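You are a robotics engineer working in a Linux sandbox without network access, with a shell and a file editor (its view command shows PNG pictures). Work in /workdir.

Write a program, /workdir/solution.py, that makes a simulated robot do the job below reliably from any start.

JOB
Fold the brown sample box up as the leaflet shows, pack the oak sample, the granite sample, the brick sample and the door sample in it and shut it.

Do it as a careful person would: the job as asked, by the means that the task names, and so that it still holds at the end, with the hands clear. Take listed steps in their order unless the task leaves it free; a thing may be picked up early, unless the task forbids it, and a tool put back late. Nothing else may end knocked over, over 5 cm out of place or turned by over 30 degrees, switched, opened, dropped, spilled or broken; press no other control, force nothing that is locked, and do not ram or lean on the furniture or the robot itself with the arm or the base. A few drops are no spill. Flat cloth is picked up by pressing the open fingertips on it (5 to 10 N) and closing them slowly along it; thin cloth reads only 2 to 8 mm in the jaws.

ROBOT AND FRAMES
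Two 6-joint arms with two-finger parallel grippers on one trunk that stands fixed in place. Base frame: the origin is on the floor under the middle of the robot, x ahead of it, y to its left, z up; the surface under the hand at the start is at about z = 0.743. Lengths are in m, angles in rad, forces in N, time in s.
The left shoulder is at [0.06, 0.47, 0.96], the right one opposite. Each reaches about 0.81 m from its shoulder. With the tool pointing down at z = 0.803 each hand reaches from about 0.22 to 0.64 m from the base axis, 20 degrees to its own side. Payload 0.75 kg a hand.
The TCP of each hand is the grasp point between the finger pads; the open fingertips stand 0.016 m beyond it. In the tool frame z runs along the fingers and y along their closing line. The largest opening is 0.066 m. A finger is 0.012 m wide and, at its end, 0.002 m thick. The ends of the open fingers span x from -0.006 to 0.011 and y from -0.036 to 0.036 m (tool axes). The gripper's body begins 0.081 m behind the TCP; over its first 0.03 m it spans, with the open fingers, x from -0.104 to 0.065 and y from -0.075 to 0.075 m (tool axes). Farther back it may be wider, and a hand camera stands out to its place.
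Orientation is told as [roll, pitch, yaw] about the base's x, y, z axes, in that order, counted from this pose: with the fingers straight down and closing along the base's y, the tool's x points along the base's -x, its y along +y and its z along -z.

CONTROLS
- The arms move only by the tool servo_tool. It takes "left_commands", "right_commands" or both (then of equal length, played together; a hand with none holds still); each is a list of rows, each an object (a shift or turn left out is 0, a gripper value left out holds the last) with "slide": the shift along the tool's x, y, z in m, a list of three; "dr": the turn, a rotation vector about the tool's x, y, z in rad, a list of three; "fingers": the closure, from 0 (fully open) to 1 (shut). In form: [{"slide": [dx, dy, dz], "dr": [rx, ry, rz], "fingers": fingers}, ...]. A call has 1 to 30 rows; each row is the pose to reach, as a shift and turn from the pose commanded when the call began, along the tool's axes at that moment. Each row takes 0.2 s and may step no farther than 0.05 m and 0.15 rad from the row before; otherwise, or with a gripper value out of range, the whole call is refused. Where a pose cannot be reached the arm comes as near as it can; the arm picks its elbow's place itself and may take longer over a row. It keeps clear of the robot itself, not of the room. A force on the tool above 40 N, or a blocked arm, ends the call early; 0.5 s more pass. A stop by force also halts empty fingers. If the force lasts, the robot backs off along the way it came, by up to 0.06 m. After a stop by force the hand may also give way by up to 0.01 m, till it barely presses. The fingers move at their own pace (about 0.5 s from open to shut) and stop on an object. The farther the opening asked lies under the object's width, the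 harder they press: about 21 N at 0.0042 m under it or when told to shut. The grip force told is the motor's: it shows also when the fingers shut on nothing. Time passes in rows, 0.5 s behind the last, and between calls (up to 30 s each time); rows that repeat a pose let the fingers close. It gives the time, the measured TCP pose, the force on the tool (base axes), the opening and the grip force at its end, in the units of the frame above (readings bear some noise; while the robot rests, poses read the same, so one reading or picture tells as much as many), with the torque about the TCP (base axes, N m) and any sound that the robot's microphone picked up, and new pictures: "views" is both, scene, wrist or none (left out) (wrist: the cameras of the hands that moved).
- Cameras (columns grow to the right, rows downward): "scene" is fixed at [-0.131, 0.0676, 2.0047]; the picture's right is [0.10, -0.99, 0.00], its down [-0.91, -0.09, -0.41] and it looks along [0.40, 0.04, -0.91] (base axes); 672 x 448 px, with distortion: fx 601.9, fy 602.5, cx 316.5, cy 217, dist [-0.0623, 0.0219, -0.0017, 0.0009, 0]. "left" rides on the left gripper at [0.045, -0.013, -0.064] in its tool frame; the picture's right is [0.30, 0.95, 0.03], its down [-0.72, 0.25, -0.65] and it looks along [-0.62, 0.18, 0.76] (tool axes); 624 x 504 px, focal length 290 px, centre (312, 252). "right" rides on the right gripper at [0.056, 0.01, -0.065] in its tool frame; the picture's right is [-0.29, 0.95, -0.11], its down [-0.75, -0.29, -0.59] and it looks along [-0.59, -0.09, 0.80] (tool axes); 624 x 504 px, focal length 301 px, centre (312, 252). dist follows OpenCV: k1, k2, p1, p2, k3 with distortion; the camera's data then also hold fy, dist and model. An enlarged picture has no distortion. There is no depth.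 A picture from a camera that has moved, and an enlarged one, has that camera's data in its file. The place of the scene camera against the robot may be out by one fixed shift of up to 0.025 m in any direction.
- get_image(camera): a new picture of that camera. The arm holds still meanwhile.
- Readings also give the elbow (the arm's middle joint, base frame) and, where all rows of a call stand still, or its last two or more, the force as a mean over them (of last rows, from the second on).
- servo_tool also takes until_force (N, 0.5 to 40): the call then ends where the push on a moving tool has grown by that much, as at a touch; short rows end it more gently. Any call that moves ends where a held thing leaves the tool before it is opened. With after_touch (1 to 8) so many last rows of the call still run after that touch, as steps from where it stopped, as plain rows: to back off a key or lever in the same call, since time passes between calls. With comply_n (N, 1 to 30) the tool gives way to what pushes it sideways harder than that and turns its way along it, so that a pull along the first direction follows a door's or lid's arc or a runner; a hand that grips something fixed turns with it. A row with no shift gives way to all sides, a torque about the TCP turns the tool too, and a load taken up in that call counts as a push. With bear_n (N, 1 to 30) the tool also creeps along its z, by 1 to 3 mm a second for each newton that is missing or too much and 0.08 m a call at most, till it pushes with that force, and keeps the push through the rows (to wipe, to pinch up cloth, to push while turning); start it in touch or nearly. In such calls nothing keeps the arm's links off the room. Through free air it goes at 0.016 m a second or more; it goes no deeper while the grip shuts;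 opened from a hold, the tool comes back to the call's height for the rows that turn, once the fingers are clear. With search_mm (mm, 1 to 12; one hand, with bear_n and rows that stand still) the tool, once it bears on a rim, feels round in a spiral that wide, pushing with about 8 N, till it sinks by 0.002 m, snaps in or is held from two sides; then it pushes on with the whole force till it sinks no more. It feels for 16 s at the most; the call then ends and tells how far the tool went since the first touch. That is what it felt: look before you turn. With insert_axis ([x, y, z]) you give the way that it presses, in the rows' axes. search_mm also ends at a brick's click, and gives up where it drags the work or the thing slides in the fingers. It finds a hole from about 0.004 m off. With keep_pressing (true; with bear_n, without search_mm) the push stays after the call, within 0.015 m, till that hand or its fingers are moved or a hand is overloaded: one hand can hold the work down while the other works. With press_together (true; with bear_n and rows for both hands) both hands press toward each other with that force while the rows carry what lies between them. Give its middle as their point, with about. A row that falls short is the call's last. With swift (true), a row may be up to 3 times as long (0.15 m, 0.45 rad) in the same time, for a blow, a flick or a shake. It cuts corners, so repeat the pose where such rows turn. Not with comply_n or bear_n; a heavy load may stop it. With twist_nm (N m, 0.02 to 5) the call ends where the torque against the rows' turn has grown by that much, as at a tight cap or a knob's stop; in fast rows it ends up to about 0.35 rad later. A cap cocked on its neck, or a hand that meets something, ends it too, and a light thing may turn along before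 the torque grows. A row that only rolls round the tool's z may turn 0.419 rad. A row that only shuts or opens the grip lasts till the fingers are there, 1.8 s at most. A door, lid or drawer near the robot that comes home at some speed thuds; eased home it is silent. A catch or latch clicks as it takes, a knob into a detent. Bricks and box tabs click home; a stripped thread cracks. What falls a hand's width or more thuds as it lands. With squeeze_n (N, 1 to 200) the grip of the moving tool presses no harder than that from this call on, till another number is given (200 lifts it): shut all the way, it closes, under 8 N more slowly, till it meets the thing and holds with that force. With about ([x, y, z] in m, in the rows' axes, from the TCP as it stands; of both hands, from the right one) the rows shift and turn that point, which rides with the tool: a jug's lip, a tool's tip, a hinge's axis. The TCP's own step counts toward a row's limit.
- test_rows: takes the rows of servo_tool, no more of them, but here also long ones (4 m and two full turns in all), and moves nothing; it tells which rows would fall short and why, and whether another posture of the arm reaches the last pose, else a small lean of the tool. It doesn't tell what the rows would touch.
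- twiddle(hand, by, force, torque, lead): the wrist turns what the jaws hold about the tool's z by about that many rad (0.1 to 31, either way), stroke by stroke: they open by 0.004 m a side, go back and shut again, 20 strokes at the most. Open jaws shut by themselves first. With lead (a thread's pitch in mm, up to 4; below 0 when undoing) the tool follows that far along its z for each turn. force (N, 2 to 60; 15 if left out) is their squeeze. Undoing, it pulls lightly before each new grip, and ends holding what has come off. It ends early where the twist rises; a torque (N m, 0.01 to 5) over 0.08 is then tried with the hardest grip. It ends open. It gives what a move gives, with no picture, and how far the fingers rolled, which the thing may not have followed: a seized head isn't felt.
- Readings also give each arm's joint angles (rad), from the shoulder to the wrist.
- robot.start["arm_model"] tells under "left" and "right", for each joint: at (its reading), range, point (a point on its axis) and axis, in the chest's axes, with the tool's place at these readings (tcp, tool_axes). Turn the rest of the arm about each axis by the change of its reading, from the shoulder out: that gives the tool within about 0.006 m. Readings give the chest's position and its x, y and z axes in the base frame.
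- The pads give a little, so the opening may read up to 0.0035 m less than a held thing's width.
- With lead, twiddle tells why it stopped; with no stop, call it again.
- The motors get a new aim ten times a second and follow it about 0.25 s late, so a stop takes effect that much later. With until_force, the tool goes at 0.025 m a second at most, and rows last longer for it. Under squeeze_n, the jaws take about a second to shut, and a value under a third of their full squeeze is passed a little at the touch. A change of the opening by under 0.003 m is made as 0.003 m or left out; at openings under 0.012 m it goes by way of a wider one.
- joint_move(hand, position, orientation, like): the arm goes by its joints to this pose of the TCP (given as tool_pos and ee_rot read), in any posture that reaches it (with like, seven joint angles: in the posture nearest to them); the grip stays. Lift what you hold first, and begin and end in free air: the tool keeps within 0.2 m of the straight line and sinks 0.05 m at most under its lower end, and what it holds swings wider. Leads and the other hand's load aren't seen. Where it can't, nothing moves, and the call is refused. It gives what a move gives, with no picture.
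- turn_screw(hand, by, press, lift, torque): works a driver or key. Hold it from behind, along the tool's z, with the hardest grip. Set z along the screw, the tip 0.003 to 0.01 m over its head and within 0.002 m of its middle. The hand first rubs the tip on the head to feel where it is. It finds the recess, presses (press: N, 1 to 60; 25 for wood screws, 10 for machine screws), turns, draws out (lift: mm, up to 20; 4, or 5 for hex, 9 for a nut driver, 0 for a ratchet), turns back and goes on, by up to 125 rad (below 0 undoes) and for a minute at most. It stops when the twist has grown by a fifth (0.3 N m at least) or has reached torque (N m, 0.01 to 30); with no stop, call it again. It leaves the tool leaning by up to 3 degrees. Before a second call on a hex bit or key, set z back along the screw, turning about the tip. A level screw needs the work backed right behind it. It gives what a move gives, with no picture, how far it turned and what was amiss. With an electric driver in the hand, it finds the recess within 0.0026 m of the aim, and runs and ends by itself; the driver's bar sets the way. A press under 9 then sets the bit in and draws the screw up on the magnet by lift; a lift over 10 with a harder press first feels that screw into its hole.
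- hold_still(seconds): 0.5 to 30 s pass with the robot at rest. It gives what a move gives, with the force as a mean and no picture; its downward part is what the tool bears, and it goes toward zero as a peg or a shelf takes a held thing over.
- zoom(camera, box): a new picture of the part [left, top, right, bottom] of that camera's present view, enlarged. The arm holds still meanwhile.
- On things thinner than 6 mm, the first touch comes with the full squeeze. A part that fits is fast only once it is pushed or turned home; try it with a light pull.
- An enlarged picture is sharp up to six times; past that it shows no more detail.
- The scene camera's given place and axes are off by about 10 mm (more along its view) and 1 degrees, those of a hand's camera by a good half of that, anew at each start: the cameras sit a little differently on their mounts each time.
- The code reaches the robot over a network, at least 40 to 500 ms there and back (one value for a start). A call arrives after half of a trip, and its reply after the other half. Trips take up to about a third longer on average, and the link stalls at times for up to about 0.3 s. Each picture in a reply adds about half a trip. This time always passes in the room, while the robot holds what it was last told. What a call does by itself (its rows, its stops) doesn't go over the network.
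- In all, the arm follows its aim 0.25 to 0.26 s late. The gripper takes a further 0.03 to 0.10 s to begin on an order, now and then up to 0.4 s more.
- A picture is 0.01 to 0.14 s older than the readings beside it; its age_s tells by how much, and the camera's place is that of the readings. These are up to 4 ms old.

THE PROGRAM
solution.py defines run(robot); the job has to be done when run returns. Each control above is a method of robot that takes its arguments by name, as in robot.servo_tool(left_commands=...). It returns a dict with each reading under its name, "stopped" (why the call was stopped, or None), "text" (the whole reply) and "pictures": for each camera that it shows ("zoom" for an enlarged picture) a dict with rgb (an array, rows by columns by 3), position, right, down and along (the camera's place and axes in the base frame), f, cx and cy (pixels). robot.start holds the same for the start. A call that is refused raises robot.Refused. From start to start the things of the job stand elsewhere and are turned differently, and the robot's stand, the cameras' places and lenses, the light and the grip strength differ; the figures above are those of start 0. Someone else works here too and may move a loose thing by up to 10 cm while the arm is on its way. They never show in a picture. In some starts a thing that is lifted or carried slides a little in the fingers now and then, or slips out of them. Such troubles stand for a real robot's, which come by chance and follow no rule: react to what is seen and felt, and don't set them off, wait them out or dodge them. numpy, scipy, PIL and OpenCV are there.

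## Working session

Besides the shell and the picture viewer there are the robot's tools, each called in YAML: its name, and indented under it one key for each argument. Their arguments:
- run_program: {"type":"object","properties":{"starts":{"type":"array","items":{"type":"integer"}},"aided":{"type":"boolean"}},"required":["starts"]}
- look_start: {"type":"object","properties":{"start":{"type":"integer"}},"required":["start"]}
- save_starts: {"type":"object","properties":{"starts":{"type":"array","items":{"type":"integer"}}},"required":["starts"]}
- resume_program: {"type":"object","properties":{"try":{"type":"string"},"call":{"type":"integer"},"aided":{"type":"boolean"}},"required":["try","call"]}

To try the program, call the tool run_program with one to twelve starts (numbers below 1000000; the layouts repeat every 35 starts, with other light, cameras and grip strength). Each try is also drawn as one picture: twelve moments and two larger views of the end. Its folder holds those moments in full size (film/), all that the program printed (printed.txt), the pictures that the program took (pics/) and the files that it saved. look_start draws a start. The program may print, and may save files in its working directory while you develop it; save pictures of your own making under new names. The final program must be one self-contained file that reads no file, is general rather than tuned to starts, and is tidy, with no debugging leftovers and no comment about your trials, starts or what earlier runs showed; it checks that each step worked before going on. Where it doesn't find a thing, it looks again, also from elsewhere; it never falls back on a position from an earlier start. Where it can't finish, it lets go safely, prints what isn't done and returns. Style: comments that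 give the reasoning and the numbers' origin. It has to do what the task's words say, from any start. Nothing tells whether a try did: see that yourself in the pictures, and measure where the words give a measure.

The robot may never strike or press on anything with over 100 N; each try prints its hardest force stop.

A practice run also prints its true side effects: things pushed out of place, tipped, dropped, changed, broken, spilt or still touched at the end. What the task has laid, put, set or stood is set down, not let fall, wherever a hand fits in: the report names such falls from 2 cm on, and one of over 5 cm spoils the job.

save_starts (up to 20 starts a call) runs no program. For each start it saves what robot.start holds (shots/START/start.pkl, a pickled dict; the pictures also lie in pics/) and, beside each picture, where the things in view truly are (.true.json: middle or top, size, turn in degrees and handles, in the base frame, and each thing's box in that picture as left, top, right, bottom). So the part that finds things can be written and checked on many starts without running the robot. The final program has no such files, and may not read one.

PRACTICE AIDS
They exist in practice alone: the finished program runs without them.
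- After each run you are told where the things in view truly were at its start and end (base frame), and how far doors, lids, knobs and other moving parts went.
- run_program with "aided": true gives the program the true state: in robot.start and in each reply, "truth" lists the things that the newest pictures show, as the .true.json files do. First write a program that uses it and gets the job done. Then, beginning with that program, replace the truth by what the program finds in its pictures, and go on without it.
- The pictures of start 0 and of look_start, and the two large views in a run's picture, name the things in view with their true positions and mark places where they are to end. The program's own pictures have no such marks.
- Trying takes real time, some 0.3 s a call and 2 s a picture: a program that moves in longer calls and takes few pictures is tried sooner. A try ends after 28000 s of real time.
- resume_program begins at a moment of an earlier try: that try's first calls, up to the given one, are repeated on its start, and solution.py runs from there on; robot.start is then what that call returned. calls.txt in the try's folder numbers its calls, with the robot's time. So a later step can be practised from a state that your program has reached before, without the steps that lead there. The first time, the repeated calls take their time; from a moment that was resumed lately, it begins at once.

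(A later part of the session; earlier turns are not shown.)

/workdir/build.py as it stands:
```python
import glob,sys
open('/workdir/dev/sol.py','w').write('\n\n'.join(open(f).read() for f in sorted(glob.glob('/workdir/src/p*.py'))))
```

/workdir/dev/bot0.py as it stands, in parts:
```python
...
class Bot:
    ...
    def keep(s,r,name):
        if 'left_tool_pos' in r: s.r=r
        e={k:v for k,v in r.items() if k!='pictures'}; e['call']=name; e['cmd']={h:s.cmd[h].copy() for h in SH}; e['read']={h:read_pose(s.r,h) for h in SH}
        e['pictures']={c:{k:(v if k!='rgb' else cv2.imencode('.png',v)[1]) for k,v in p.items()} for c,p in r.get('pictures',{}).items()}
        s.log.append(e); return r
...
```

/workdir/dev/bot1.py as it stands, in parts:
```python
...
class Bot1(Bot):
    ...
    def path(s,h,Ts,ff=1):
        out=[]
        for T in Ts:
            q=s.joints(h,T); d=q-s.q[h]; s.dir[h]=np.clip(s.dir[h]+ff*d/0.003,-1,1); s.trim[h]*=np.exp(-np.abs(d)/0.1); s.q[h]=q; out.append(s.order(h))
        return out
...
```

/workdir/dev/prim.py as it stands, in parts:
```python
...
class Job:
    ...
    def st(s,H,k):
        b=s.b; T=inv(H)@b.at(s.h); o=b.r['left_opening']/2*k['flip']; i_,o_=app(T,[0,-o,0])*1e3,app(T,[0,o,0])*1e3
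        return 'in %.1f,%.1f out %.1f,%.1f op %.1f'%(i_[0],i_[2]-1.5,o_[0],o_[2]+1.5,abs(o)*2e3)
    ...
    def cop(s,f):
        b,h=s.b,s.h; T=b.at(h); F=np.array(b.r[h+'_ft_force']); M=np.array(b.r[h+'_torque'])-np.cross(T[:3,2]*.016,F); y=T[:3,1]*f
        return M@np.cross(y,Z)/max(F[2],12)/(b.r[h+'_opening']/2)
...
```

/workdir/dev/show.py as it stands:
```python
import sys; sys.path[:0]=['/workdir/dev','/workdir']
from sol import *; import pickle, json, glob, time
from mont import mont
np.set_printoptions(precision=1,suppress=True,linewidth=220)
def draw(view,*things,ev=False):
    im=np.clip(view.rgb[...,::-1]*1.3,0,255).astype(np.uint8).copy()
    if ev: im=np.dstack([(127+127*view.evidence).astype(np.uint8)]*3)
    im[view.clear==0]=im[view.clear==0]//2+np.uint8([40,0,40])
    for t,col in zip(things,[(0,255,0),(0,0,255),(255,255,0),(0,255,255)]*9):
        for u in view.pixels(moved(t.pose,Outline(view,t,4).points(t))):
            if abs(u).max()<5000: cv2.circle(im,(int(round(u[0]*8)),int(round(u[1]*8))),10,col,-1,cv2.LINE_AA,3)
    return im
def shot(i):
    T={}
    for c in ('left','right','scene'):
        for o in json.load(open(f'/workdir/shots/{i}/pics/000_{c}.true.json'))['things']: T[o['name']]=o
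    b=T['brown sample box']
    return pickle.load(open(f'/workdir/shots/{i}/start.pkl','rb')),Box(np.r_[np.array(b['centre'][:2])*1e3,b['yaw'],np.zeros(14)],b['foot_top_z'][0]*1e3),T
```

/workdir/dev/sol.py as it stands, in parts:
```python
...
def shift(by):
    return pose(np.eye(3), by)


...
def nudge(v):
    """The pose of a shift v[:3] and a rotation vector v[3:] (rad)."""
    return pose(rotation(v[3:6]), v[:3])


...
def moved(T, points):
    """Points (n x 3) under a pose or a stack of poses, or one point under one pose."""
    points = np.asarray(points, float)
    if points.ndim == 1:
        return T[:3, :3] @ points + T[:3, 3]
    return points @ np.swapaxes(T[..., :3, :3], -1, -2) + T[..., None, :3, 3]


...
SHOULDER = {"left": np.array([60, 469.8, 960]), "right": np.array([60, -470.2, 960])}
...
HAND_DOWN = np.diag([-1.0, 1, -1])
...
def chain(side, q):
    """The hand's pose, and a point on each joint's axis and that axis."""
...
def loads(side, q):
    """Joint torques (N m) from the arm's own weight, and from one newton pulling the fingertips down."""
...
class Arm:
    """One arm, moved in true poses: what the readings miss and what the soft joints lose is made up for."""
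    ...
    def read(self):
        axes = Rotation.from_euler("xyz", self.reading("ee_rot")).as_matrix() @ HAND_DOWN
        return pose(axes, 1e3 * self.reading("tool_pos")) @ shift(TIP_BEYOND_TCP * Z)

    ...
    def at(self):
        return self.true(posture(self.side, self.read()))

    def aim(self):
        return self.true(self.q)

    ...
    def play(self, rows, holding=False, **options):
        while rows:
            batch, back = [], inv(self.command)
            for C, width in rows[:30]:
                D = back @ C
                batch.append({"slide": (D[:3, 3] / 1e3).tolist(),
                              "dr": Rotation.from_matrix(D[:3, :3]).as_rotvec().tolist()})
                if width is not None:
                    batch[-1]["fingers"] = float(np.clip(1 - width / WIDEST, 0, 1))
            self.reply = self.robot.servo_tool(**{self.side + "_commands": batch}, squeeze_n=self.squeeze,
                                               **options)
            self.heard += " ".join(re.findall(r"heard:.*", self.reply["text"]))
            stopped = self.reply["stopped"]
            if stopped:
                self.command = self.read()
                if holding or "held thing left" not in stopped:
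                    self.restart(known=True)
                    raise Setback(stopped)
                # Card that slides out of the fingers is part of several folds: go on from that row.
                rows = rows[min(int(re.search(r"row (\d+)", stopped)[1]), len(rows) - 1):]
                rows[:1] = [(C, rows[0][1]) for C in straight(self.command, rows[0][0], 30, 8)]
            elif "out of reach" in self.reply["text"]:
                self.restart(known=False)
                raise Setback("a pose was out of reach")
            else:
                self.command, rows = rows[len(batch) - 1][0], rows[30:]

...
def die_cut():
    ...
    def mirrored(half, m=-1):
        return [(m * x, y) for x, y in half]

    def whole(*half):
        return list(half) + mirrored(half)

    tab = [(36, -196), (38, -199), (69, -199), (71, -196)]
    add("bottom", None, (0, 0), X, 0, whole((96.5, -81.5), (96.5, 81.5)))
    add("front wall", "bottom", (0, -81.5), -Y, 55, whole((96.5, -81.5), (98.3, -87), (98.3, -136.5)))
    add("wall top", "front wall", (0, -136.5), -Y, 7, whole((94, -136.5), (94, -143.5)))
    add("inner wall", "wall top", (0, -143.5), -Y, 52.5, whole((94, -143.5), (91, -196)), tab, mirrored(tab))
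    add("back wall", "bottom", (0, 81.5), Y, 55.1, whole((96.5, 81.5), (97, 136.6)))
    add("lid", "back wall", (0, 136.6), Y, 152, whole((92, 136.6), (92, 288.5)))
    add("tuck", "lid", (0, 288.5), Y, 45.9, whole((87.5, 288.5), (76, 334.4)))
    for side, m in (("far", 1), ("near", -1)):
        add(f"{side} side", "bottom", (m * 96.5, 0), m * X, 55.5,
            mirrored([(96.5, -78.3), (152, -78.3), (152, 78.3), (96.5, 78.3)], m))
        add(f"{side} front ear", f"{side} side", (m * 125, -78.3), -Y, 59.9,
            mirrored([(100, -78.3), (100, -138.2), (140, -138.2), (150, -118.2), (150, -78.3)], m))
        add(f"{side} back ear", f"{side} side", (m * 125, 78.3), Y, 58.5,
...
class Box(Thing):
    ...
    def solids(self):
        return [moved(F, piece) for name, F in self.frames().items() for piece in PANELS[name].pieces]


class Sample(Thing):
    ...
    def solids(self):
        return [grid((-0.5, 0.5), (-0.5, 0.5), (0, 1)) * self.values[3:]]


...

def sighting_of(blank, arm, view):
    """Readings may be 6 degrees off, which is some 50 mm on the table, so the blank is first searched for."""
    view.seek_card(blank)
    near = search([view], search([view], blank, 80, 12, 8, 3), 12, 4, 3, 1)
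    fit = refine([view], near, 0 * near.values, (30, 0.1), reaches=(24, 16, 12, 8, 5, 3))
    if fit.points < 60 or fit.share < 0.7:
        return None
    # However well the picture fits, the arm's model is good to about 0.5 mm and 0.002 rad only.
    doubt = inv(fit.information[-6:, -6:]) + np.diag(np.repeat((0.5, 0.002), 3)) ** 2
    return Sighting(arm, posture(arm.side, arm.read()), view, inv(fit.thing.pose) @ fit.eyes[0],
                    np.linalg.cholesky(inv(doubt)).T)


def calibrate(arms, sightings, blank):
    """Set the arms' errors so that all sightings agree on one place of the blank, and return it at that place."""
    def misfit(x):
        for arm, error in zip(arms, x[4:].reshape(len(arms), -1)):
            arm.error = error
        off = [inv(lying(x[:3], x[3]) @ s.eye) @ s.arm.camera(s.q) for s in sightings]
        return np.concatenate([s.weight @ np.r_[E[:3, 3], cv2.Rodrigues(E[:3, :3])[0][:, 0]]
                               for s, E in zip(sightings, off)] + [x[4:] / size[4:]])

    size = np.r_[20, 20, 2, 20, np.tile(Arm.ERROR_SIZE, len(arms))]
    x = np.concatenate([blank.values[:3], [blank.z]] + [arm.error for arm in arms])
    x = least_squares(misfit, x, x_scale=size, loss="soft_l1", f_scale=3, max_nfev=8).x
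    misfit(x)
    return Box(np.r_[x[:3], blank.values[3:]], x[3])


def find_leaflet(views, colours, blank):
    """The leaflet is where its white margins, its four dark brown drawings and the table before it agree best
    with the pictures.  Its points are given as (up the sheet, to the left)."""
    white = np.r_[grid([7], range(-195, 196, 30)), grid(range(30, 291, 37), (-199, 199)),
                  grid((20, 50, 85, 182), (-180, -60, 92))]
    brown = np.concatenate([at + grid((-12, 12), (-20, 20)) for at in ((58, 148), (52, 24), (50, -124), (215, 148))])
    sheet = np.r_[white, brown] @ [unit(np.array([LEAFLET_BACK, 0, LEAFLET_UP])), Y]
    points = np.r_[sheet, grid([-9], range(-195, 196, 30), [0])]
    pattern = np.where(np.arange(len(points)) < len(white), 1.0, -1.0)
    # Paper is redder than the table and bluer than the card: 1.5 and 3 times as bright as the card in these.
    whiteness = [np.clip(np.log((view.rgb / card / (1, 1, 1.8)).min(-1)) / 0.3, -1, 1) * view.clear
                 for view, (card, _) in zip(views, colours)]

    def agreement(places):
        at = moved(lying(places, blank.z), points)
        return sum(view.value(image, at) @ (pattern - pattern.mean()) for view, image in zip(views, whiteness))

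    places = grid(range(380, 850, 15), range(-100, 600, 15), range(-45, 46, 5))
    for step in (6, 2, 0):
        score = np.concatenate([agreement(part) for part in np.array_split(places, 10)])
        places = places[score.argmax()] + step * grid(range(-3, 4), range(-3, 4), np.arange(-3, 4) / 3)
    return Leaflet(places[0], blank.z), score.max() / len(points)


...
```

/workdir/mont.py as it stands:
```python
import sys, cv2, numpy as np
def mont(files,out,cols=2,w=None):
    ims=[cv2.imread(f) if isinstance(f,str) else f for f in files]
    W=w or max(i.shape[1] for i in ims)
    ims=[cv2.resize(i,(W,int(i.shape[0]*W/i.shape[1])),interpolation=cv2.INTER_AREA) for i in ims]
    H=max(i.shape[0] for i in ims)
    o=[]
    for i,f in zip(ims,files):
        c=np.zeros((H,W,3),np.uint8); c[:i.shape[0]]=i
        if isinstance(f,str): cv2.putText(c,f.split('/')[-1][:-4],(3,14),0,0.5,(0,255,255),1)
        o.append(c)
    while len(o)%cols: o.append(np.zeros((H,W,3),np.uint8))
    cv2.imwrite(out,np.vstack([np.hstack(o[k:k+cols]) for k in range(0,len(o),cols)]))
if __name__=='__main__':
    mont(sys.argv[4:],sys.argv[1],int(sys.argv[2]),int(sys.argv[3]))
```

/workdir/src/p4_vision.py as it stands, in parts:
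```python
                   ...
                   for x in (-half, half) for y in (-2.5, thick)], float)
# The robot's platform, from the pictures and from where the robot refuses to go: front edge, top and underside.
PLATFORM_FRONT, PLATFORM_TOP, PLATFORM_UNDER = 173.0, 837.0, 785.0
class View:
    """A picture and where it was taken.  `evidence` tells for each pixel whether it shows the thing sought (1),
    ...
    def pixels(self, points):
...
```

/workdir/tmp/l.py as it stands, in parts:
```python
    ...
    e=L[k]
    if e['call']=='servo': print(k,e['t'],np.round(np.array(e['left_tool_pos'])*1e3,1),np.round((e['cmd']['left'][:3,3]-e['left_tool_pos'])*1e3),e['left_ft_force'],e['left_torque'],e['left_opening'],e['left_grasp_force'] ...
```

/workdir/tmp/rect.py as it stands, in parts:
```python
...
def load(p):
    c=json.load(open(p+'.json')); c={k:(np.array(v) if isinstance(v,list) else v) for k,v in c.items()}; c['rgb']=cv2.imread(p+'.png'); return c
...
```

View /workdir/tmp/a.png

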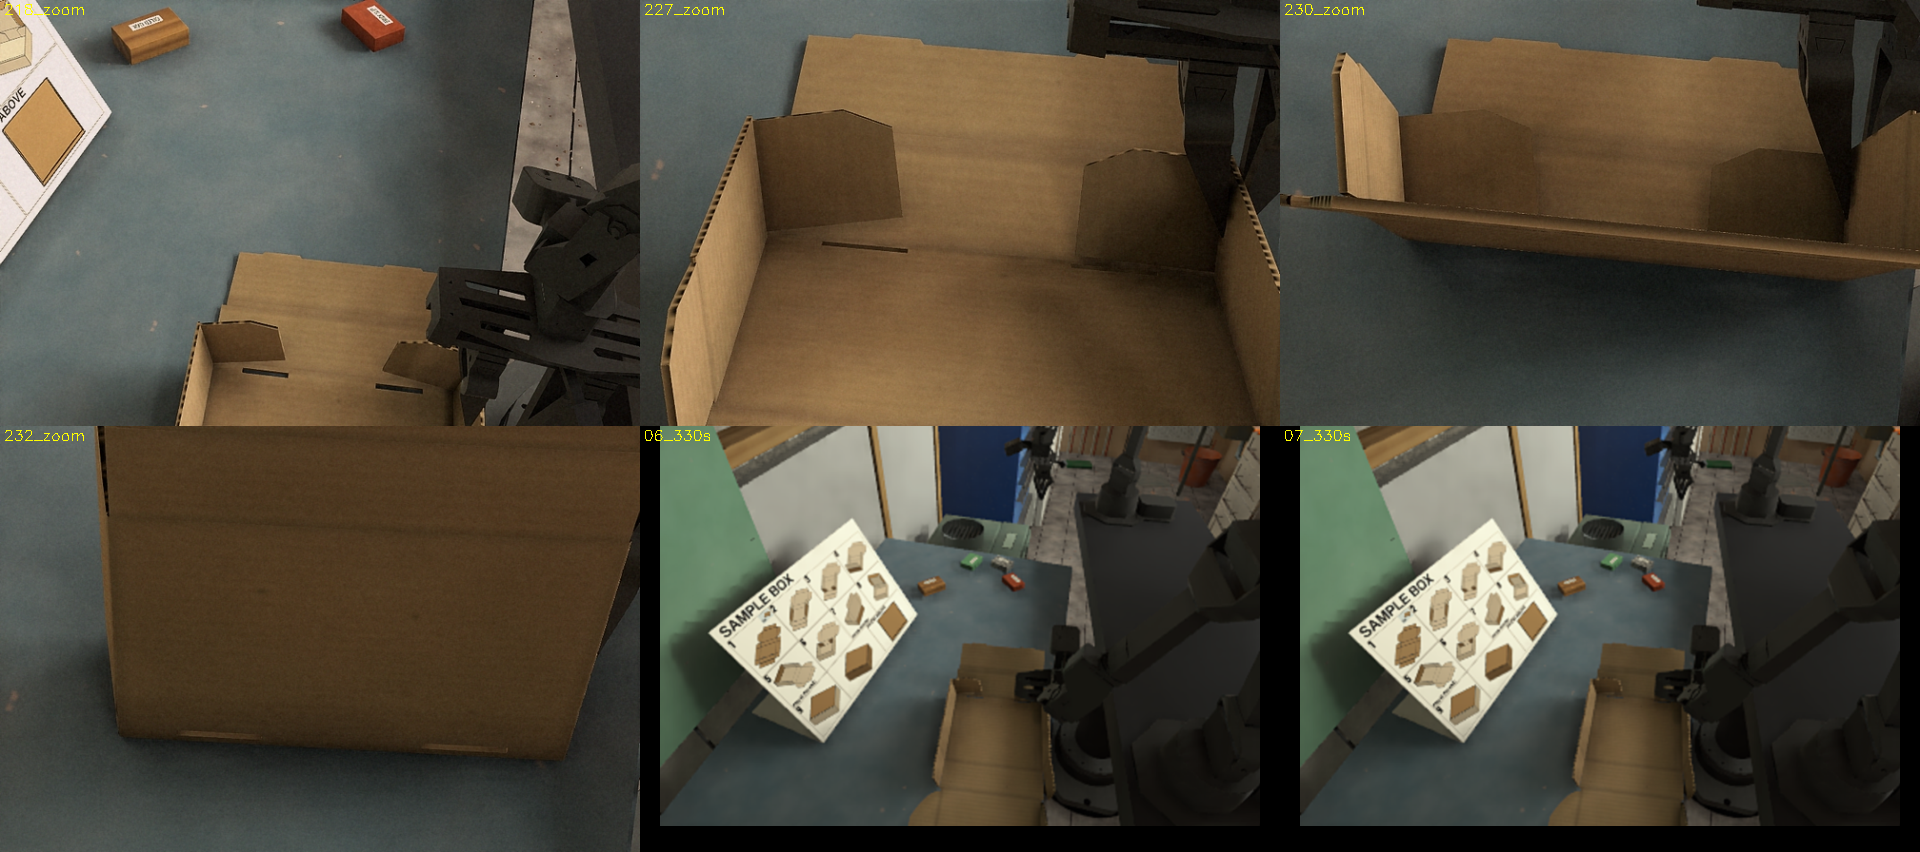

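```bash
cd /workdir && cat > dev/harness.py <<'E'
"""Development wrapper: logs calls, truth and states; resumes from saved states."""
import sys, pickle, glob, time, traceback, functools, copy
import numpy as np
np.set_printoptions(precision=1,suppress=True,linewidth=220)
P=None
def _proxy(): return P
SHORT={'front wall':'fw','wall top':'wt','inner wall':'iw','back wall':'bw','lid':'l','tuck':'lf','far side':'rs','near side':'ls','far front ear':'rfe','near front ear':'lfe','far back ear':'rbe','near back ear':'lbe','far wing':'rlw','near wing':'llw'}
class Proxy:
    def __init__(s,robot): s.r=robot; s.start=robot.start; s.n=0; s.log=[]; s.truth={}; s.ang={}; s.last=robot.start; s.fmax=0; s.txt=open('log.txt','w'); s.states=[]; s.meas=[]; s.depth=0
    def __reduce__(s): return _proxy,()
    def say(s,*a): print(s.n,'%.0fs'%s.last['t'],' '*s.depth,*a,file=s.txt,flush=True)
    def __getattr__(s,name):
        if name.startswith('__'): raise AttributeError(name)
        f=getattr(s.r,name)
        if name=='Refused': return f
        def call(**kw):
            try: r=f(**kw)
            except s.r.Refused as e: s.say('REFUSED',name,str(e)[:200]); raise
            s.n+=1
            if 'left_tool_pos' in r: s.last=r; s.fmax=max(s.fmax,np.linalg.norm(r['left_ft_force']))
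            e={k:v for k,v in r.items() if k!='pictures'}; e['call']=name; e['n']=s.n; e['pictures']={c:{k:v for k,v in p.items() if k!='rgb'} for c,p in r.get('pictures',{}).items()}
            for c,p in r.get('pictures',{}).items(): p['id']=(s.n,c)
            if hasattr(s,'job'): e['at']=s.job.left.aim()
            s.log.append(e)
            for o in r.get('truth') or []:
                s.truth[o['name']]=o
                if 'now' in o: s.ang[''.join(w[0] for w in o['name'].split()[3:])]=o['now']
            if r.get('stopped'): s.say('STOP',r['stopped'][:110])
            for l in r['text'].split('\n'):
                if 'heard' in l or 'reach' in l: s.say('!',l[:170])
            return r
        return call
def fmt(a):
    if isinstance(a,(float,np.floating)): return '%.1f'%a
    if isinstance(a,np.ndarray) and a.shape==(4,4): return str(a[:3,3].round())
    if hasattr(a,'values') and not callable(a.values): return str(a.values[:6])
    if callable(a): return ''
    if isinstance(a,(tuple,list)): return ' '.join(map(fmt,a))
    return str(a)[:40]
def state(job):
    b=job.box; T=P.truth.get('brown sample box'); L=P.__dict__.setdefault('shown',{}); o=[]
    for n,k in SHORT.items():
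        v=(b[n],P.ang.get(k,np.nan))
        if max(abs(np.nan_to_num(np.subtract(v,L.get(n,(0,0))))))>2: L[n]=np.nan_to_num(v); o.append('%s=%.0f/%.0f'%(k,*v))
    return ' '.join(['%.0f %.0f %.1f'%tuple(b.values[:3])]+(['(d%.0f,%.0f,%.0f t%s)'%(*(b.values[:3]-[T['centre'][0]*1e3,T['centre'][1]*1e3,T['yaw']]),T.get('tilt'))] if T else [])+o).replace('/nan','')
def instrument(M):
    def traced(cls,name,after=None,before=True):
        f=getattr(cls,name,None)
        if f is None: return
        @functools.wraps(f)
        def g(*a,**k):
            if before: P.say(name,fmt([getattr(x,'side',x) for x in a[1:]])); P.depth+=1
            try: r=f(*a,**k)
            except M.Setback as e:
                if not hasattr(e,'told'): e.told=1; P.say('SETBACK in',name,str(e)[:100])
                raise
            finally: P.depth-=before
            if after: after(r,*a)
            return r
        setattr(cls,name,g)
    def looked(r,job,*a): P.say('look',state(job),'n%d %.2f F%.0f'%(P.fit.points,P.fit.share,P.fmax)); P.fmax=0; keep()
    def measured(r,views,box,*a): P.fit=r; P.meas.append(dict(n=P.n,views=[(v.lens,v.eye,np.packbits(v.clear>0)) for v in views],box=(box.values.copy(),box.z),args=a,out=r.thing.values.copy(),ang=dict(P.ang),truth=dict(P.truth)))
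    for n in [n for c in M.Job.__mro__[:-2] for n,f in vars(c).items() if callable(f) and n[0]!='_' and n not in ('steps','pinch','flap_focus','lean_share','work')]+['slide_to']: traced(M.Job,n)
    traced(M.Job,'look',looked,False); traced(M,'measure',measured,False)
    traced(M.Job,'hover',lambda r,job,*a:r is not None and (r.share<.6 or abs(r.thing.values-job.box.values)[:3].max()>2) and P.say('hover',(r.thing.values-job.box.values)[:3],r.points,'%.2f'%r.share),False)
    traced(M.Room,'choose',lambda r,*a:P.say('choose',r[0].round(),*r[1],'lee %.0f'%r[2]),False)
    traced(M,'sighting_of',lambda r,*a:r or P.say('no sighting'),False)
    traced(M,'find_leaflet',lambda r,*a:P.say('leaflet',fmt(r)),False)
def keep():
    j=copy.copy(P.job)
    for k in ('sightings','scene_view'): j.__dict__.pop(k,None)
    P.states.append((P.n,P.last['t'],np.array(P.last['left_tool_pos']),P.step,pickle.dumps(j),dict(P.ang)))
def main(M,until=99,extra=None,step=None):
    instrument(M)
    def run(robot):
        global P; P=Proxy(robot); P.step=0; t0=time.time()
        if robot.start['t']<.5: P.job=M.Job(P)
        else:
            for f in sorted(glob.glob('/workdir/runs/*/states.pkl'))[::-1]:
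                m=[s for s in pickle.load(open(f,'rb')) if abs(robot.start['t']-s[1])<1.5 and abs(s[2]-robot.start['left_tool_pos']).max()<.002]
                if m: P.n,_,_,P.step,j,P.ang=m[-1]; P.job=pickle.loads(j); break
        if step is not None: P.step=step
        try:
            for P.step,f in list(enumerate(P.job.steps()))[P.step:until]:
                if P.n: keep()
                P.job.attempt(f) if hasattr(P.job,'attempt') else f()
            P.step=max(P.step,min(until,len(P.job.steps()))); keep()
            if extra: extra(P.job,P)
            P.say('DONE',state(P.job))
        except Exception: P.say('FAILED',[(f.name,f.lineno) for f in traceback.extract_tb(sys.exc_info()[2]) if f.name!='g'][-5:],repr(sys.exc_info()[1])[:300])
        finally:
            P.say('real %.0fs cpu %.0fs'%(time.time()-t0,time.process_time()))
            for n in ('log','states','meas'): pickle.dump(getattr(P,n),open(n+'.pkl','wb'))
    return run
E
cat > dev/fake.py <<'E'
"""An ideal robot with crude pictures; the box does just what the program expects."""
from show import *; import sol, harness, os
class Fake:
    class Refused(Exception): pass
    def __init__(s,i):
        s.start,s.B,s.T=shot(i); s.arms={h:Arm(s,h) for h in SHOULDER}; s.C={h:a.read()@shift(-16*Z) for h,a in s.arms.items()}; s.o=dict(left=66,right=66); s.t=0
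    def reply(s):
        r=dict(t=s.t,stopped=None,text='',pictures={})
        for h,C in s.C.items():
            if hasattr(harness.P,'job'): C=chain(h,getattr(harness.P.job,h).q)[0]@shift(-16*Z)
            r.update({h+'_tool_pos':C[:3,3]/1e3,h+'_ee_rot':Rotation.from_matrix(C[:3,:3]@HAND_DOWN).as_euler('xyz'),h+'_opening':s.o[h]/1e3,h+'_ft_force':[0,0,0],h+'_torque':[0,0,0],h+'_grasp_force':0})
        return r
    def servo_tool(s,**k):
        for h in SHOULDER:
            last=np.zeros(6); rows=k.get(h+'_commands',[]); assert len(rows)<=30
            for r in rows:
                v=np.r_[r['slide'],r['dr']]; assert norm(v[:3]-last[:3])<.05 and (Rotation.from_rotvec(v[3:])*Rotation.from_rotvec(last[3:]).inv()).magnitude()<.15; last=v; s.t+=.2
                if 'fingers' in r: s.o[h]=max(2,66*(1-r['fingers']))
            s.C[h]=s.C[h]@nudge(last*[1e3,1e3,1e3,1,1,1])
        s.t+=.7; return s.reply()
    def joint_move(s,**k): return s.reply()
    def hold_still(s,**k): return s.reply()
    def get_image(s,camera):
        r=s.reply(); p=dict(s.start['pictures'][camera]); j=harness.P.job
        if camera!='scene':
            a=getattr(j,camera); v=View(p,chain(camera,a.q)[0]@a.mount); im=np.zeros((504,624,3),np.uint8)+np.uint8([70,90,110]); b=j.box if harness.P.step else s.B
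            S=[moved(b.pose,x) for x in b.solids()]
            for x in sorted(S,key=lambda x:x[:,2].mean()): cv2.fillConvexPoly(im,cv2.convexHull((v.pixels(x)*8).astype(np.int32)),(np.array([160,120,75])*(.6+.4*abs(x[1,2]-x[0,2])/3)).tolist(),8,3)
            p['rgb']=im
        r['pictures']={camera:p}; return r
if __name__=='__main__':
    os.makedirs('/workdir/tmp/fake',exist_ok=True); os.chdir('/workdir/tmp/fake'); run=harness.main(sol)
    for i in sys.argv[1:]: run(Fake(int(i))); print(open('log.txt').read())
E
cat > py <<'E'
#!/bin/sh
cd /workdir; python3 build.py; PYTHONPATH=dev:$PYTHONPATH python3 "$@"
E
chmod +x py; ./py dev/fake.py 11
```

```text
33 65s  leaflet [691.  239.  -12.3] 1.3
50 113s  fold_flap far side 83 91
50 113s   pry_up far side
50 113s    choose [407. 134.   0.] 8 1 lee 12
70 150s   look 406 135 0.0 rs=16 n223 0.99 F0
70 150s   bend far side 149.1
70 150s    choose [406. 135.   0.] 8 1 lee 19
85 196s   look 406 135 0.0 rs=87 n208 1.00 F0
85 196s  fold_flap near side 83 91
85 196s   pry_up near side
85 196s    choose [440. 140.   0.] 0 1 lee 24
85 196s    slide_to [440. 140.   0.]
97 215s    look 440 140 0.0 n451 1.00 F0
97 215s    choose [440. 140.   0.] 0 1 lee 24
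118 253s   look 439 140 0.0 l=2 ls=18 n444 0.99 F0
118 253s   bend near side 149.1
118 253s    choose [439. 140.   0.] 0 1 lee 18
131 297s   look 438 140 0.1 bw=-3 ls=87 n453 0.98 F0
131 297s  fold_ear far front ear
131 297s   turn_ear far front ear 147.7
131 297s    choose [365. 180.   0.] 0 1 lee 20
131 297s    slide_to [365. 180.   0.]
143 317s    look 364 180 -0.0 n381 0.99 F0
143 317s    choose [364. 180.  -0.] 0 1 lee 19
157 356s   look 364 180 -0.0 rfe=88 n380 0.99 F0
157 356s  fold_ear near front ear
157 356s   turn_ear near front ear 147.7
157 356s    choose [410. 180.   0.] 0 1 lee 22
157 356s    slide_to [410. 180.   0.]
169 375s    look 409 180 0.0 fw=-2 n387 1.00 F0
169 375s    choose [409. 180.   0.] 0 1 lee 22
183 414s   look 409 180 0.0 l=5 lfe=86 n398 1.00 F0
183 414s  DONE 409 180 0.0
183 414s  real 27s cpu 30s
```

```bash
cd /workdir && cat > solution.py <<'E'
import sys; sys.path.insert(0,'/workdir/dev')
import sol, harness
def extra(j,P):
    import pickle
    if hasattr(j,'sightings'): pickle.dump([(s.arm.side,s.q,s.view.lens,s.eye,s.weight) for s in j.sightings],open('sight.pkl','wb'))
run=harness.main(sol,extra=extra)
E
```

```text
(no output)
```

run_program:
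  starts: [11,5,1]
  aided: true

```text
start 11: the program ran to its end; ended at 155 s after 62 calls; force stops 1, the hardest at 47 N; side effects: none; picture: runs/060_start11/film.png
truly, at the start (base frame, m): brown sample box middle [0.407, 0.134, 0.733], turned 0.0 degrees; oak sample middle [0.626, -0.083, 0.742], turned 39.0 degrees; brown sample box inside top [0.407, 0.135, 0.734], turned 0.0 degrees; granite sample middle [0.425, -0.229, 0.742], turned -29.0 degrees; brick sample middle [0.386, -0.139, 0.741], turned -52.0 degrees; door sample middle [0.524, -0.229, 0.74], turned -112.0 degrees; brown sample box back wall middle [0.406, 0.243, 0.733], turned to -0.0 degrees (shut 90.0, open 0.0); brown sample box left side middle [0.282, 0.133, 0.733], turned to 0.0 degrees (shut 90.0, open 0.0); brown sample box left back ear middle [0.282, 0.241, 0.733], turned to 0.0 degrees (shut 90.0, open 0.0); brown sample box front wall middle [0.407, 0.024, 0.733], turned to -0.0 degrees (shut 90.0, open 0.0); brown sample box right side middle [0.531, 0.134, 0.733], turned to 0.0 degrees (shut 90.0, open 0.0); brown sample box right back ear middle [0.53, 0.241, 0.733], turned to 0.0 degrees (shut 90.0, open 0.0); brown sample box wall top middle [0.407, -0.007, 0.733], turned to -0.0 degrees (shut 90.0, open 0.0); brown sample box left front ear middle [0.283, 0.026, 0.733], turned to -0.0 degrees (shut 90.0, open 0.0); brown sample box lid middle [0.406, 0.347, 0.733], turned to 0.0 degrees (shut 90.0, open 0.0); brown sample box right front ear middle [0.531, 0.026, 0.733], turned to -0.0 degrees (shut 90.0, open 0.0)
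truly, at the end (base frame, m): brown sample box middle [0.406, 0.134, 0.733], turned 0.0 degrees; oak sample middle [0.626, -0.083, 0.742], turned 39.0 degrees; brown sample box inside top [0.406, 0.135, 0.734], turned 0.0 degrees; granite sample middle [0.425, -0.229, 0.742], turned -29.0 degrees; brick sample middle [0.386, -0.139, 0.741], turned -52.0 degrees; door sample middle [0.524, -0.229, 0.74], turned -112.0 degrees; brown sample box right side middle [0.53, 0.134, 0.738], turned to 12.3 degrees (shut 90.0, open 0.0); brown sample box right back ear middle [0.529, 0.242, 0.738], turned to 0.0 degrees (shut 90.0, open 0.0); brown sample box right front ear middle [0.53, 0.026, 0.738], turned to 0.0 degrees (shut 90.0, open 0.0); brown sample box back wall middle [0.406, 0.243, 0.733], turned to 0.0 degrees (shut 90.0, open 0.0); brown sample box front wall middle [0.406, 0.024, 0.733], turned to 0.0 degrees (shut 90.0, open 0.0); brown sample box wall top middle [0.407, -0.006, 0.733], turned to -0.0 degrees (shut 90.0, open 0.0); brown sample box inner wall middle [0.407, -0.037, 0.733], turned to -0.0 degrees (shut 90.0, open 0.0); brown sample box right lid wing middle [0.519, 0.351, 0.733], turned to 0.0 degrees (shut 90.0, open 0.0); brown sample box left side middle [0.282, 0.133, 0.733], turned to 0.0 degrees (shut 90.0, open 0.0); brown sample box lid middle [0.406, 0.347, 0.733], turned to -0.0 degrees (shut 90.0, open 0.0)
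truly, parts that move: brown sample box back wall turns from 90 (shut) to 0 (open) degrees: -0 at the start, -0 to -0 on the way, 0 at the end; brown sample box left side turns from 90 (shut) to 0 (open) degrees: 0 at the start, 0 to 0 on the way, 0 at the end; brown sample box left back ear turns from 90 (shut) to 0 (open) degrees: 0 at the start, 0 to 0 on the way, 0 at the end; brown sample box front wall turns from 90 (shut) to 0 (open) degrees: -0 at the start, -0 to -0 on the way, 0 at the end; brown sample box right side turns from 90 (shut) to 0 (open) degrees: 0 at the start, 0 to 12.3 on the way, 12.3 at the end; brown sample box right back ear turns from 90 (shut) to 0 (open) degrees: 0 at the start, 0 to 0 on the way, 0 at the end; brown sample box wall top turns from 90 (shut) to 0 (open) degrees: -0 at the start, -0 to -0 on the way, -0 at the end; brown sample box left front ear turns from 90 (shut) to 0 (open) degrees: -0 at the start, -0 to -0 on the way, -0 at the end

start 5: the program ran to its end; ended at 143 s after 59 calls; force stops 1, the hardest at 41 N; side effects: none; picture: runs/060_start5/film.png
truly, at the start (base frame, m): brown sample box middle [0.272, 0.373, 0.741], turned 15.0 degrees; oak sample middle [0.224, 0.11, 0.751], turned -34.0 degrees; brown sample box inside top [0.271, 0.374, 0.743], turned 15.0 degrees; granite sample middle [0.481, 0.004, 0.749], turned -130.0 degrees; brick sample middle [0.347, 0.022, 0.75], turned 6.0 degrees; door sample middle [0.418, 0.178, 0.749], turned -130.0 degrees; brown sample box right side middle [0.392, 0.405, 0.741], turned to 0.0 degrees (shut 90.0, open 0.0); brown sample box back wall middle [0.244, 0.478, 0.741], turned to -0.0 degrees (shut 90.0, open 0.0);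 brown sample box inner wall middle [0.316, 0.208, 0.741], turned to -0.0 degrees (shut 90.0, open 0.0); brown sample box right back ear middle [0.364, 0.509, 0.741], turned to 0.0 degrees (shut 90.0, open 0.0); brown sample box front wall middle [0.3, 0.267, 0.741], turned to -0.0 degrees (shut 90.0, open 0.0); brown sample box right front ear middle [0.42, 0.301, 0.741], turned to -0.0 degrees (shut 90.0, open 0.0); brown sample box wall top middle [0.308, 0.237, 0.741], turned to -0.0 degrees (shut 90.0, open 0.0); leaflet middle [0.599, 0.392, 0.872], turned -74.0 degrees; brown sample box lid middle [0.217, 0.578, 0.741], turned to 0.0 degrees (shut 90.0, open 0.0); brown sample box right lid wing middle [0.325, 0.611, 0.741], turned to 0.0 degrees (shut 90.0, open 0.0)
truly, at the end (base frame, m): brown sample box middle [0.272, 0.373, 0.741], turned 15.0 degrees; oak sample middle [0.224, 0.11, 0.751], turned -34.0 degrees; brown sample box inside top [0.271, 0.374, 0.743], turned 15.0 degrees; granite sample middle [0.481, 0.004, 0.749], turned -130.0 degrees; brick sample middle [0.347, 0.022, 0.75], turned 6.0 degrees; door sample middle [0.418, 0.178, 0.749], turned -130.0 degrees; brown sample box right side middle [0.392, 0.405, 0.741], turned to 0.0 degrees (shut 90.0, open 0.0); brown sample box right back ear middle [0.364, 0.509, 0.741], turned to 0.0 degrees (shut 90.0, open 0.0); brown sample box right front ear middle [0.42, 0.301, 0.741], turned to -0.0 degrees (shut 90.0, open 0.0); brown sample box back wall middle [0.244, 0.478, 0.741], turned to -0.0 degrees (shut 90.0, open 0.0); brown sample box front wall middle [0.3, 0.267, 0.741], turned to -0.0 degrees (shut 90.0, open 0.0); brown sample box wall top middle [0.308, 0.237, 0.741], turned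 to -0.0 degrees (shut 90.0, open 0.0); leaflet middle [0.599, 0.392, 0.872], turned -74.0 degrees; brown sample box inner wall middle [0.316, 0.208, 0.741], turned to -0.0 degrees (shut 90.0, open 0.0); brown sample box right lid wing middle [0.325, 0.611, 0.741], turned to 0.0 degrees (shut 90.0, open 0.0); brown sample box lid middle [0.217, 0.578, 0.741], turned to 0.0 degrees (shut 90.0, open 0.0)
truly, parts that move: brown sample box right side turns from 90 (shut) to 0 (open) degrees: 0 at the start, 0 to 0 on the way, 0 at the end; brown sample box back wall turns from 90 (shut) to 0 (open) degrees: -0 at the start, -0 to -0 on the way, -0 at the end; brown sample box inner wall turns from 90 (shut) to 0 (open) degrees: -0 at the start, -0 to -0 on the way, -0 at the end; brown sample box right back ear turns from 90 (shut) to 0 (open) degrees: 0 at the start, 0 to 0 on the way, 0 at the end; brown sample box front wall turns from 90 (shut) to 0 (open) degrees: -0 at the start, -0 to -0 on the way, -0 at the end; brown sample box right front ear turns from 90 (shut) to 0 (open) degrees: -0 at the start, -0 to -0 on the way, -0 at the end; brown sample box wall top turns from 90 (shut) to 0 (open) degrees: -0 at the start, -0 to -0 on the way, -0 at the end; brown sample box lid turns from 90 (shut) to 0 (open) degrees: 0 at the start, 0 to 0 on the way, 0 at the end

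start 1: the program ran to its end; ended at 195 s after 87 calls; force stops 0; side effects: none; picture: runs/060_start1/film.png
truly, at the start (base frame, m): brown sample box middle [0.473, 0.166, 0.732], turned -17.0 degrees; oak sample middle [0.427, -0.122, 0.741], turned 47.0 degrees; brown sample box inside top [0.473, 0.167, 0.734], turned -17.0 degrees; granite sample middle [0.522, -0.228, 0.741], turned -84.0 degrees; brick sample middle [0.351, -0.209, 0.74], turned -66.0 degrees; door sample middle [0.569, -0.08, 0.739], turned 177.0 degrees; brown sample box left front ear middle [0.323, 0.098, 0.732], turned to -0.0 degrees (shut 90.0, open 0.0); brown sample box front wall middle [0.441, 0.061, 0.732], turned to -0.0 degrees (shut 90.0, open 0.0); brown sample box wall top middle [0.433, 0.031, 0.732], turned to -0.0 degrees (shut 90.0, open 0.0); brown sample box inner wall middle [0.424, 0.002, 0.732], turned to -0.0 degrees (shut 90.0, open 0.0); brown sample box left side middle [0.354, 0.201, 0.732], turned to 0.0 degrees (shut 90.0, open 0.0); brown sample box right front ear middle [0.561, 0.027, 0.732], turned to -0.0 degrees (shut 90.0, open 0.0); brown sample box left back ear middle [0.385, 0.304, 0.732], turned to 0.0 degrees (shut 90.0, open 0.0); brown sample box back wall middle [0.504, 0.27, 0.732], turned to -0.0 degrees (shut 90.0, open 0.0); brown sample box right side middle [0.592, 0.13, 0.732], turned to 0.0 degrees (shut 90.0, open 0.0); brown sample box right back ear middle [0.623, 0.233, 0.732], turned to 0.0 degrees (shut 90.0, open 0.0)
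truly, at the end (base frame, m): brown sample box middle [0.464, 0.162, 0.732], turned -16.0 degrees; oak sample middle [0.427, -0.122, 0.741], turned 47.0 degrees; brown sample box inside top [0.465, 0.164, 0.734], turned -16.0 degrees; granite sample middle [0.522, -0.228, 0.741], turned -84.0 degrees; brick sample middle [0.351, -0.209, 0.74], turned -66.0 degrees; door sample middle [0.569, -0.08, 0.739], turned 177.0 degrees; brown sample box back wall middle [0.494, 0.268, 0.732], turned to -0.0 degrees (shut 90.0, open 0.0); brown sample box right back ear middle [0.613, 0.232, 0.732], turned to 0.0 degrees (shut 90.0, open 0.0); brown sample box right side middle [0.583, 0.128, 0.732], turned to 0.0 degrees (shut 90.0, open 0.0); brown sample box lid middle [0.523, 0.367, 0.732], turned to 0.0 degrees (shut 90.0, open 0.0); brown sample box left back ear middle [0.375, 0.3, 0.732], turned to 0.0 degrees (shut 90.0, open 0.0); brown sample box right lid wing middle [0.633, 0.339, 0.732], turned to 0.0 degrees (shut 90.0, open 0.0); leaflet middle [0.751, 0.176, 0.863], turned -102.0 degrees; brown sample box left side middle [0.345, 0.197, 0.732], turned to 0.0 degrees (shut 90.0, open 0.0); brown sample box front wall middle [0.434, 0.057, 0.732], turned to 0.0 degrees (shut 90.0, open 0.0); brown sample box left lid wing middle [0.415, 0.402, 0.732], turned to 0.0 degrees (shut 90.0, open 0.0)
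truly, parts that move: brown sample box left front ear turns from 90 (shut) to 0 (open) degrees: -0 at the start, -0 to -0 on the way, 0 at the end; brown sample box front wall turns from 90 (shut) to 0 (open) degrees: -0 at the start, -0 to -0 on the way, 0 at the end; brown sample box wall top turns from 90 (shut) to 0 (open) degrees: -0 at the start, -0 to -0 on the way, -0 at the end; brown sample box inner wall turns from 90 (shut) to 0 (open) degrees: -0 at the start, -0 to -0 on the way, -0 at the end; brown sample box left side turns from 90 (shut) to 0 (open) degrees: 0 at the start, 0 to 0 on the way, 0 at the end; brown sample box right front ear turns from 90 (shut) to 0 (open) degrees: -0 at the start, -0 to -0 on the way, 0 at the end; brown sample box left back ear turns from 90 (shut) to 0 (open) degrees: 0 at the start, 0 to 0 on the way, 0 at the end; brown sample box back wall turns from 90 (shut) to 0 (open) degrees: -0 at the start, -0 to -0 on the way, -0 at the end
```

```bash
cd /workdir; tail -n 70 runs/06[012]*/log.txt
```

```text
==> runs/060_start1/log.txt <==
34 76s  leaflet [657.  200.  -10.7] 3.7
51 135s  fold_flap far side 83 91
51 135s   pry_up far side
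51 135s    choose [440. 160.   8.] 8 1 lee 10
51 135s    slide_to [440. 160.   8.]
63 155s    look 459 161 -17.1 (d-4,-3,-1 t0) rlw=-2/0 n300 0.97 F20
63 155s    choose [440. 160.   8.] 8 1 lee 10
63 155s    slide_to [440. 160.   8.]
75 174s    look 460 161 -17.0 (d-4,-2,-1 t0) n307 0.97 F21
75 174s    choose [440. 160.   8.] 8 1 lee 10
75 174s    slide_to [440. 160.   8.]
87 194s    look 460 160 -16.9 (d-4,-2,-1 t0) n314 0.97 F17
87 194s    SETBACK in pry_up there is no room for this step
87 194s  FAILED [('run', 86), ('fold_flap', 1156), ('pry_up', 1061), ('approach', 1014)] Setback('there is no room for this step')
87 194s  real 131s cpu 17s

==> runs/060_start11/log.txt <==
18 37s  no sighting
33 74s  leaflet [689. 264. -13.] 3.3
43 106s  no sighting
50 129s  fold_flap far side 83 91
50 129s   pry_up far side
50 129s    choose [404. 141.   0.] 8 1 lee 17
62 155s    STOP stopped in row 13 (left hand): the force on the tool passed its limit at 47 N (the readings are from after the
62 155s    SETBACK in pry_up stopped in row 13 (left hand): the force on the tool passed its limit at 47 N (the readings are from
62 155s  FAILED [('run', 86), ('fold_flap', 1156), ('pry_up', 1075), ('follow', 260), ('play', 279)] Setback('stopped in row 13 (left hand): the force on the tool passed its limit at 47 N (the readings are from after the stop); the commanded pose is now the measured one')
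62 155s  real 101s cpu 12s

==> runs/060_start5/log.txt <==
19 36s  no sighting
33 74s  no sighting
34 74s  leaflet [517.  373.   16.3] 1.6
42 99s  no sighting
51 131s  fold_flap far side 83 91
51 131s   pry_up far side
51 131s    choose [277. 370.  14.] 0 1 lee 21
59 143s    STOP stopped in row 4 (left hand): the force on the tool passed its limit at 41 N (the readings are from after the 
59 143s    SETBACK in pry_up stopped in row 4 (left hand): the force on the tool passed its limit at 41 N (the readings are from 
59 143s  FAILED [('run', 86), ('fold_flap', 1156), ('pry_up', 1068), ('follow', 260), ('play', 279)] Setback('stopped in row 4 (left hand): the force on the tool passed its limit at 41 N (the readings are from after the stop); the commanded pose is now the measured one')
59 143s  real 87s cpu 11s
```

```bash
cd /workdir && cat > dev/l.py <<'E'
from show import *
L=pickle.load(open(sorted(glob.glob('runs/%s*/log.pkl'%sys.argv[1]))[0],'rb'))
import harness
J=pickle.loads(pickle.load(open(sorted(glob.glob('runs/%s*/states.pkl'%sys.argv[1]))[0],'rb'))[-1][4]); a=J.left
for e in L:
    if int(sys.argv[2])<=e['n']<=int(sys.argv[3]) and e['call']=='servo_tool':
        a.reply=e; T=a.at(); print(e['n'],e['t'],'at',T[:3,3]-J.box.z*Z,'err',T[:3,3]-e['at'][:3,3],np.degrees(Rotation.from_matrix(T[:3,:3]@e['at'][:3,:3].T).as_rotvec()),'F',e['left_ft_force'],e['left_torque'],'o%.1f g%.0f'%(e['left_opening']*1e3,e['left_grasp_force']))
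E
./py dev/l.py 060_start1/ 53 72;  ./py dev/l.py 060_start11 53 72;  ./py dev/l.py 060_start5 53 72
```

```text
53 137.2 at [524.7 138.4   6.8] err [-2.8 -3.7 -1.1] [ 0.   0.2 -0.2] F [-0.6, -0.3, 1.4] [0.12, 0.1, -0.01] o66.1 g0
54 138.3 at [526.6 139.1   6.4] err [-0.9 -3.  -1.5] [-0.2 -0.1 -0.3] F [4.1, -2.2, -1.7] [0.06, 0.14, -0.01] o66.1 g0
55 139.3 at [526.4 143.3   7.9] err [-1.1  1.2  0. ] [0.5 0.3 0.1] F [5.5, -3.5, -2.2] [0.05, 0.02, -0.02] o66.1 g0
56 140.3 at [526.5 143.4   7.9] err [-1.   1.3  0. ] [0.5 0.4 0.2] F [-0.2, -0.8, -1.9] [0.02, -0.08, -0.01] o66.1 g0
57 141.3 at [527.8 141.4   8.3] err [ 0.2 -0.6  0.4] [-0.1 -0.1  0.1] F [3.2, -2.1, -1.8] [0.05, 0.01, 0.02] o66.1 g0
58 144.0 at [525.6 143.1   1.9] err [-1.9  1.   1. ] [ 0.5 -0.2 -0.6] F [-8.1, 5.9, 28.9] [0.24, -0.9, 0.1] o65.5 g0
59 144.8 at [526.  143.1   1.4] err [-1.6  1.1 -0.3] [ 0.5  0.4 -0.2] F [5.1, -1.7, 34.2] [0.42, 0.04, -0.15] o64.7 g0
60 145.6 at [526.6 143.3   1.8] err [-1.   1.2 -0.4] [0.2 0.6 0. ] F [8.0, -3.3, 33.8] [0.44, 1.25, -0.3] o66.1 g0
61 152.1 at [524.4 143.2   2. ] err [-0.9  1.1 -0.2] [0.2 0.6 0.2] F [7.5, -3.2, 32.2] [0.4, 1.13, -0.28] o61.5 g13
62 155.1 at [519.6 143.5  21.3] err [ 6.3  1.5 -3.4] [ 1.4 15.8  1.5] F [-3.6, 2.6, 0.5] [-0.09, -0.05, -0.09] o61.5 g1
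54 136.8 at [393.9 399.5   7.6] err [-2.8 -0.8 -0.3] [0.1 0.1 0. ] F [0.0, 0.3, 2.3] [0.06, 0.13, -0.01] o66.0 g0
55 137.9 at [394.2 400.    6.7] err [-2.6 -0.3 -1.2] [ 0.1  0.4 -0.1] F [-2.8, 0.1, 0.9] [0.0, 0.01, 0.01] o66.0 g0
56 139.0 at [397.9 399.8   8.7] err [ 1.1 -0.4  0.8] [-0.  -0.2 -0.1] F [-1.3, 0.4, -3.3] [-0.07, -0.09, 0.03] o66.0 g0
57 140.1 at [395. 401.   9.] err [-1.8  0.7  1.1] [-0.1  0.1 -0.2] F [2.4, 0.1, -2.1] [0.02, -0.12, 0.01] o66.0 g0
58 141.1 at [395.5 399.8   7.8] err [-1.2 -0.5 -0.1] [-0.   0.1 -0.1] F [-3.4, 1.8, 1.6] [-0.04, 0.08, 0.01] o66.0 g0
59 143.4 at [397.4 399.8   4.8] err [ 0.6 -0.5  3.9] [-0.  -0.6  0. ] F [-1.8, 0.3, 6.6] [0.11, -0.32, -0.02] o65.5 g0Traceback (most recent call last):
  File "/workdir/dev/l.py", line 2, in <module>
    L=pickle.load(open(sorted(glob.glob('runs/%s*/log.pkl'%sys.argv[1]))[0],'rb'))
                       ~~~~~~~~~~~~~~~~~~~~~~~~~~~~~~~~~~~~~~~~~~~~~~~~~^^^
IndexError: list index out of range
```

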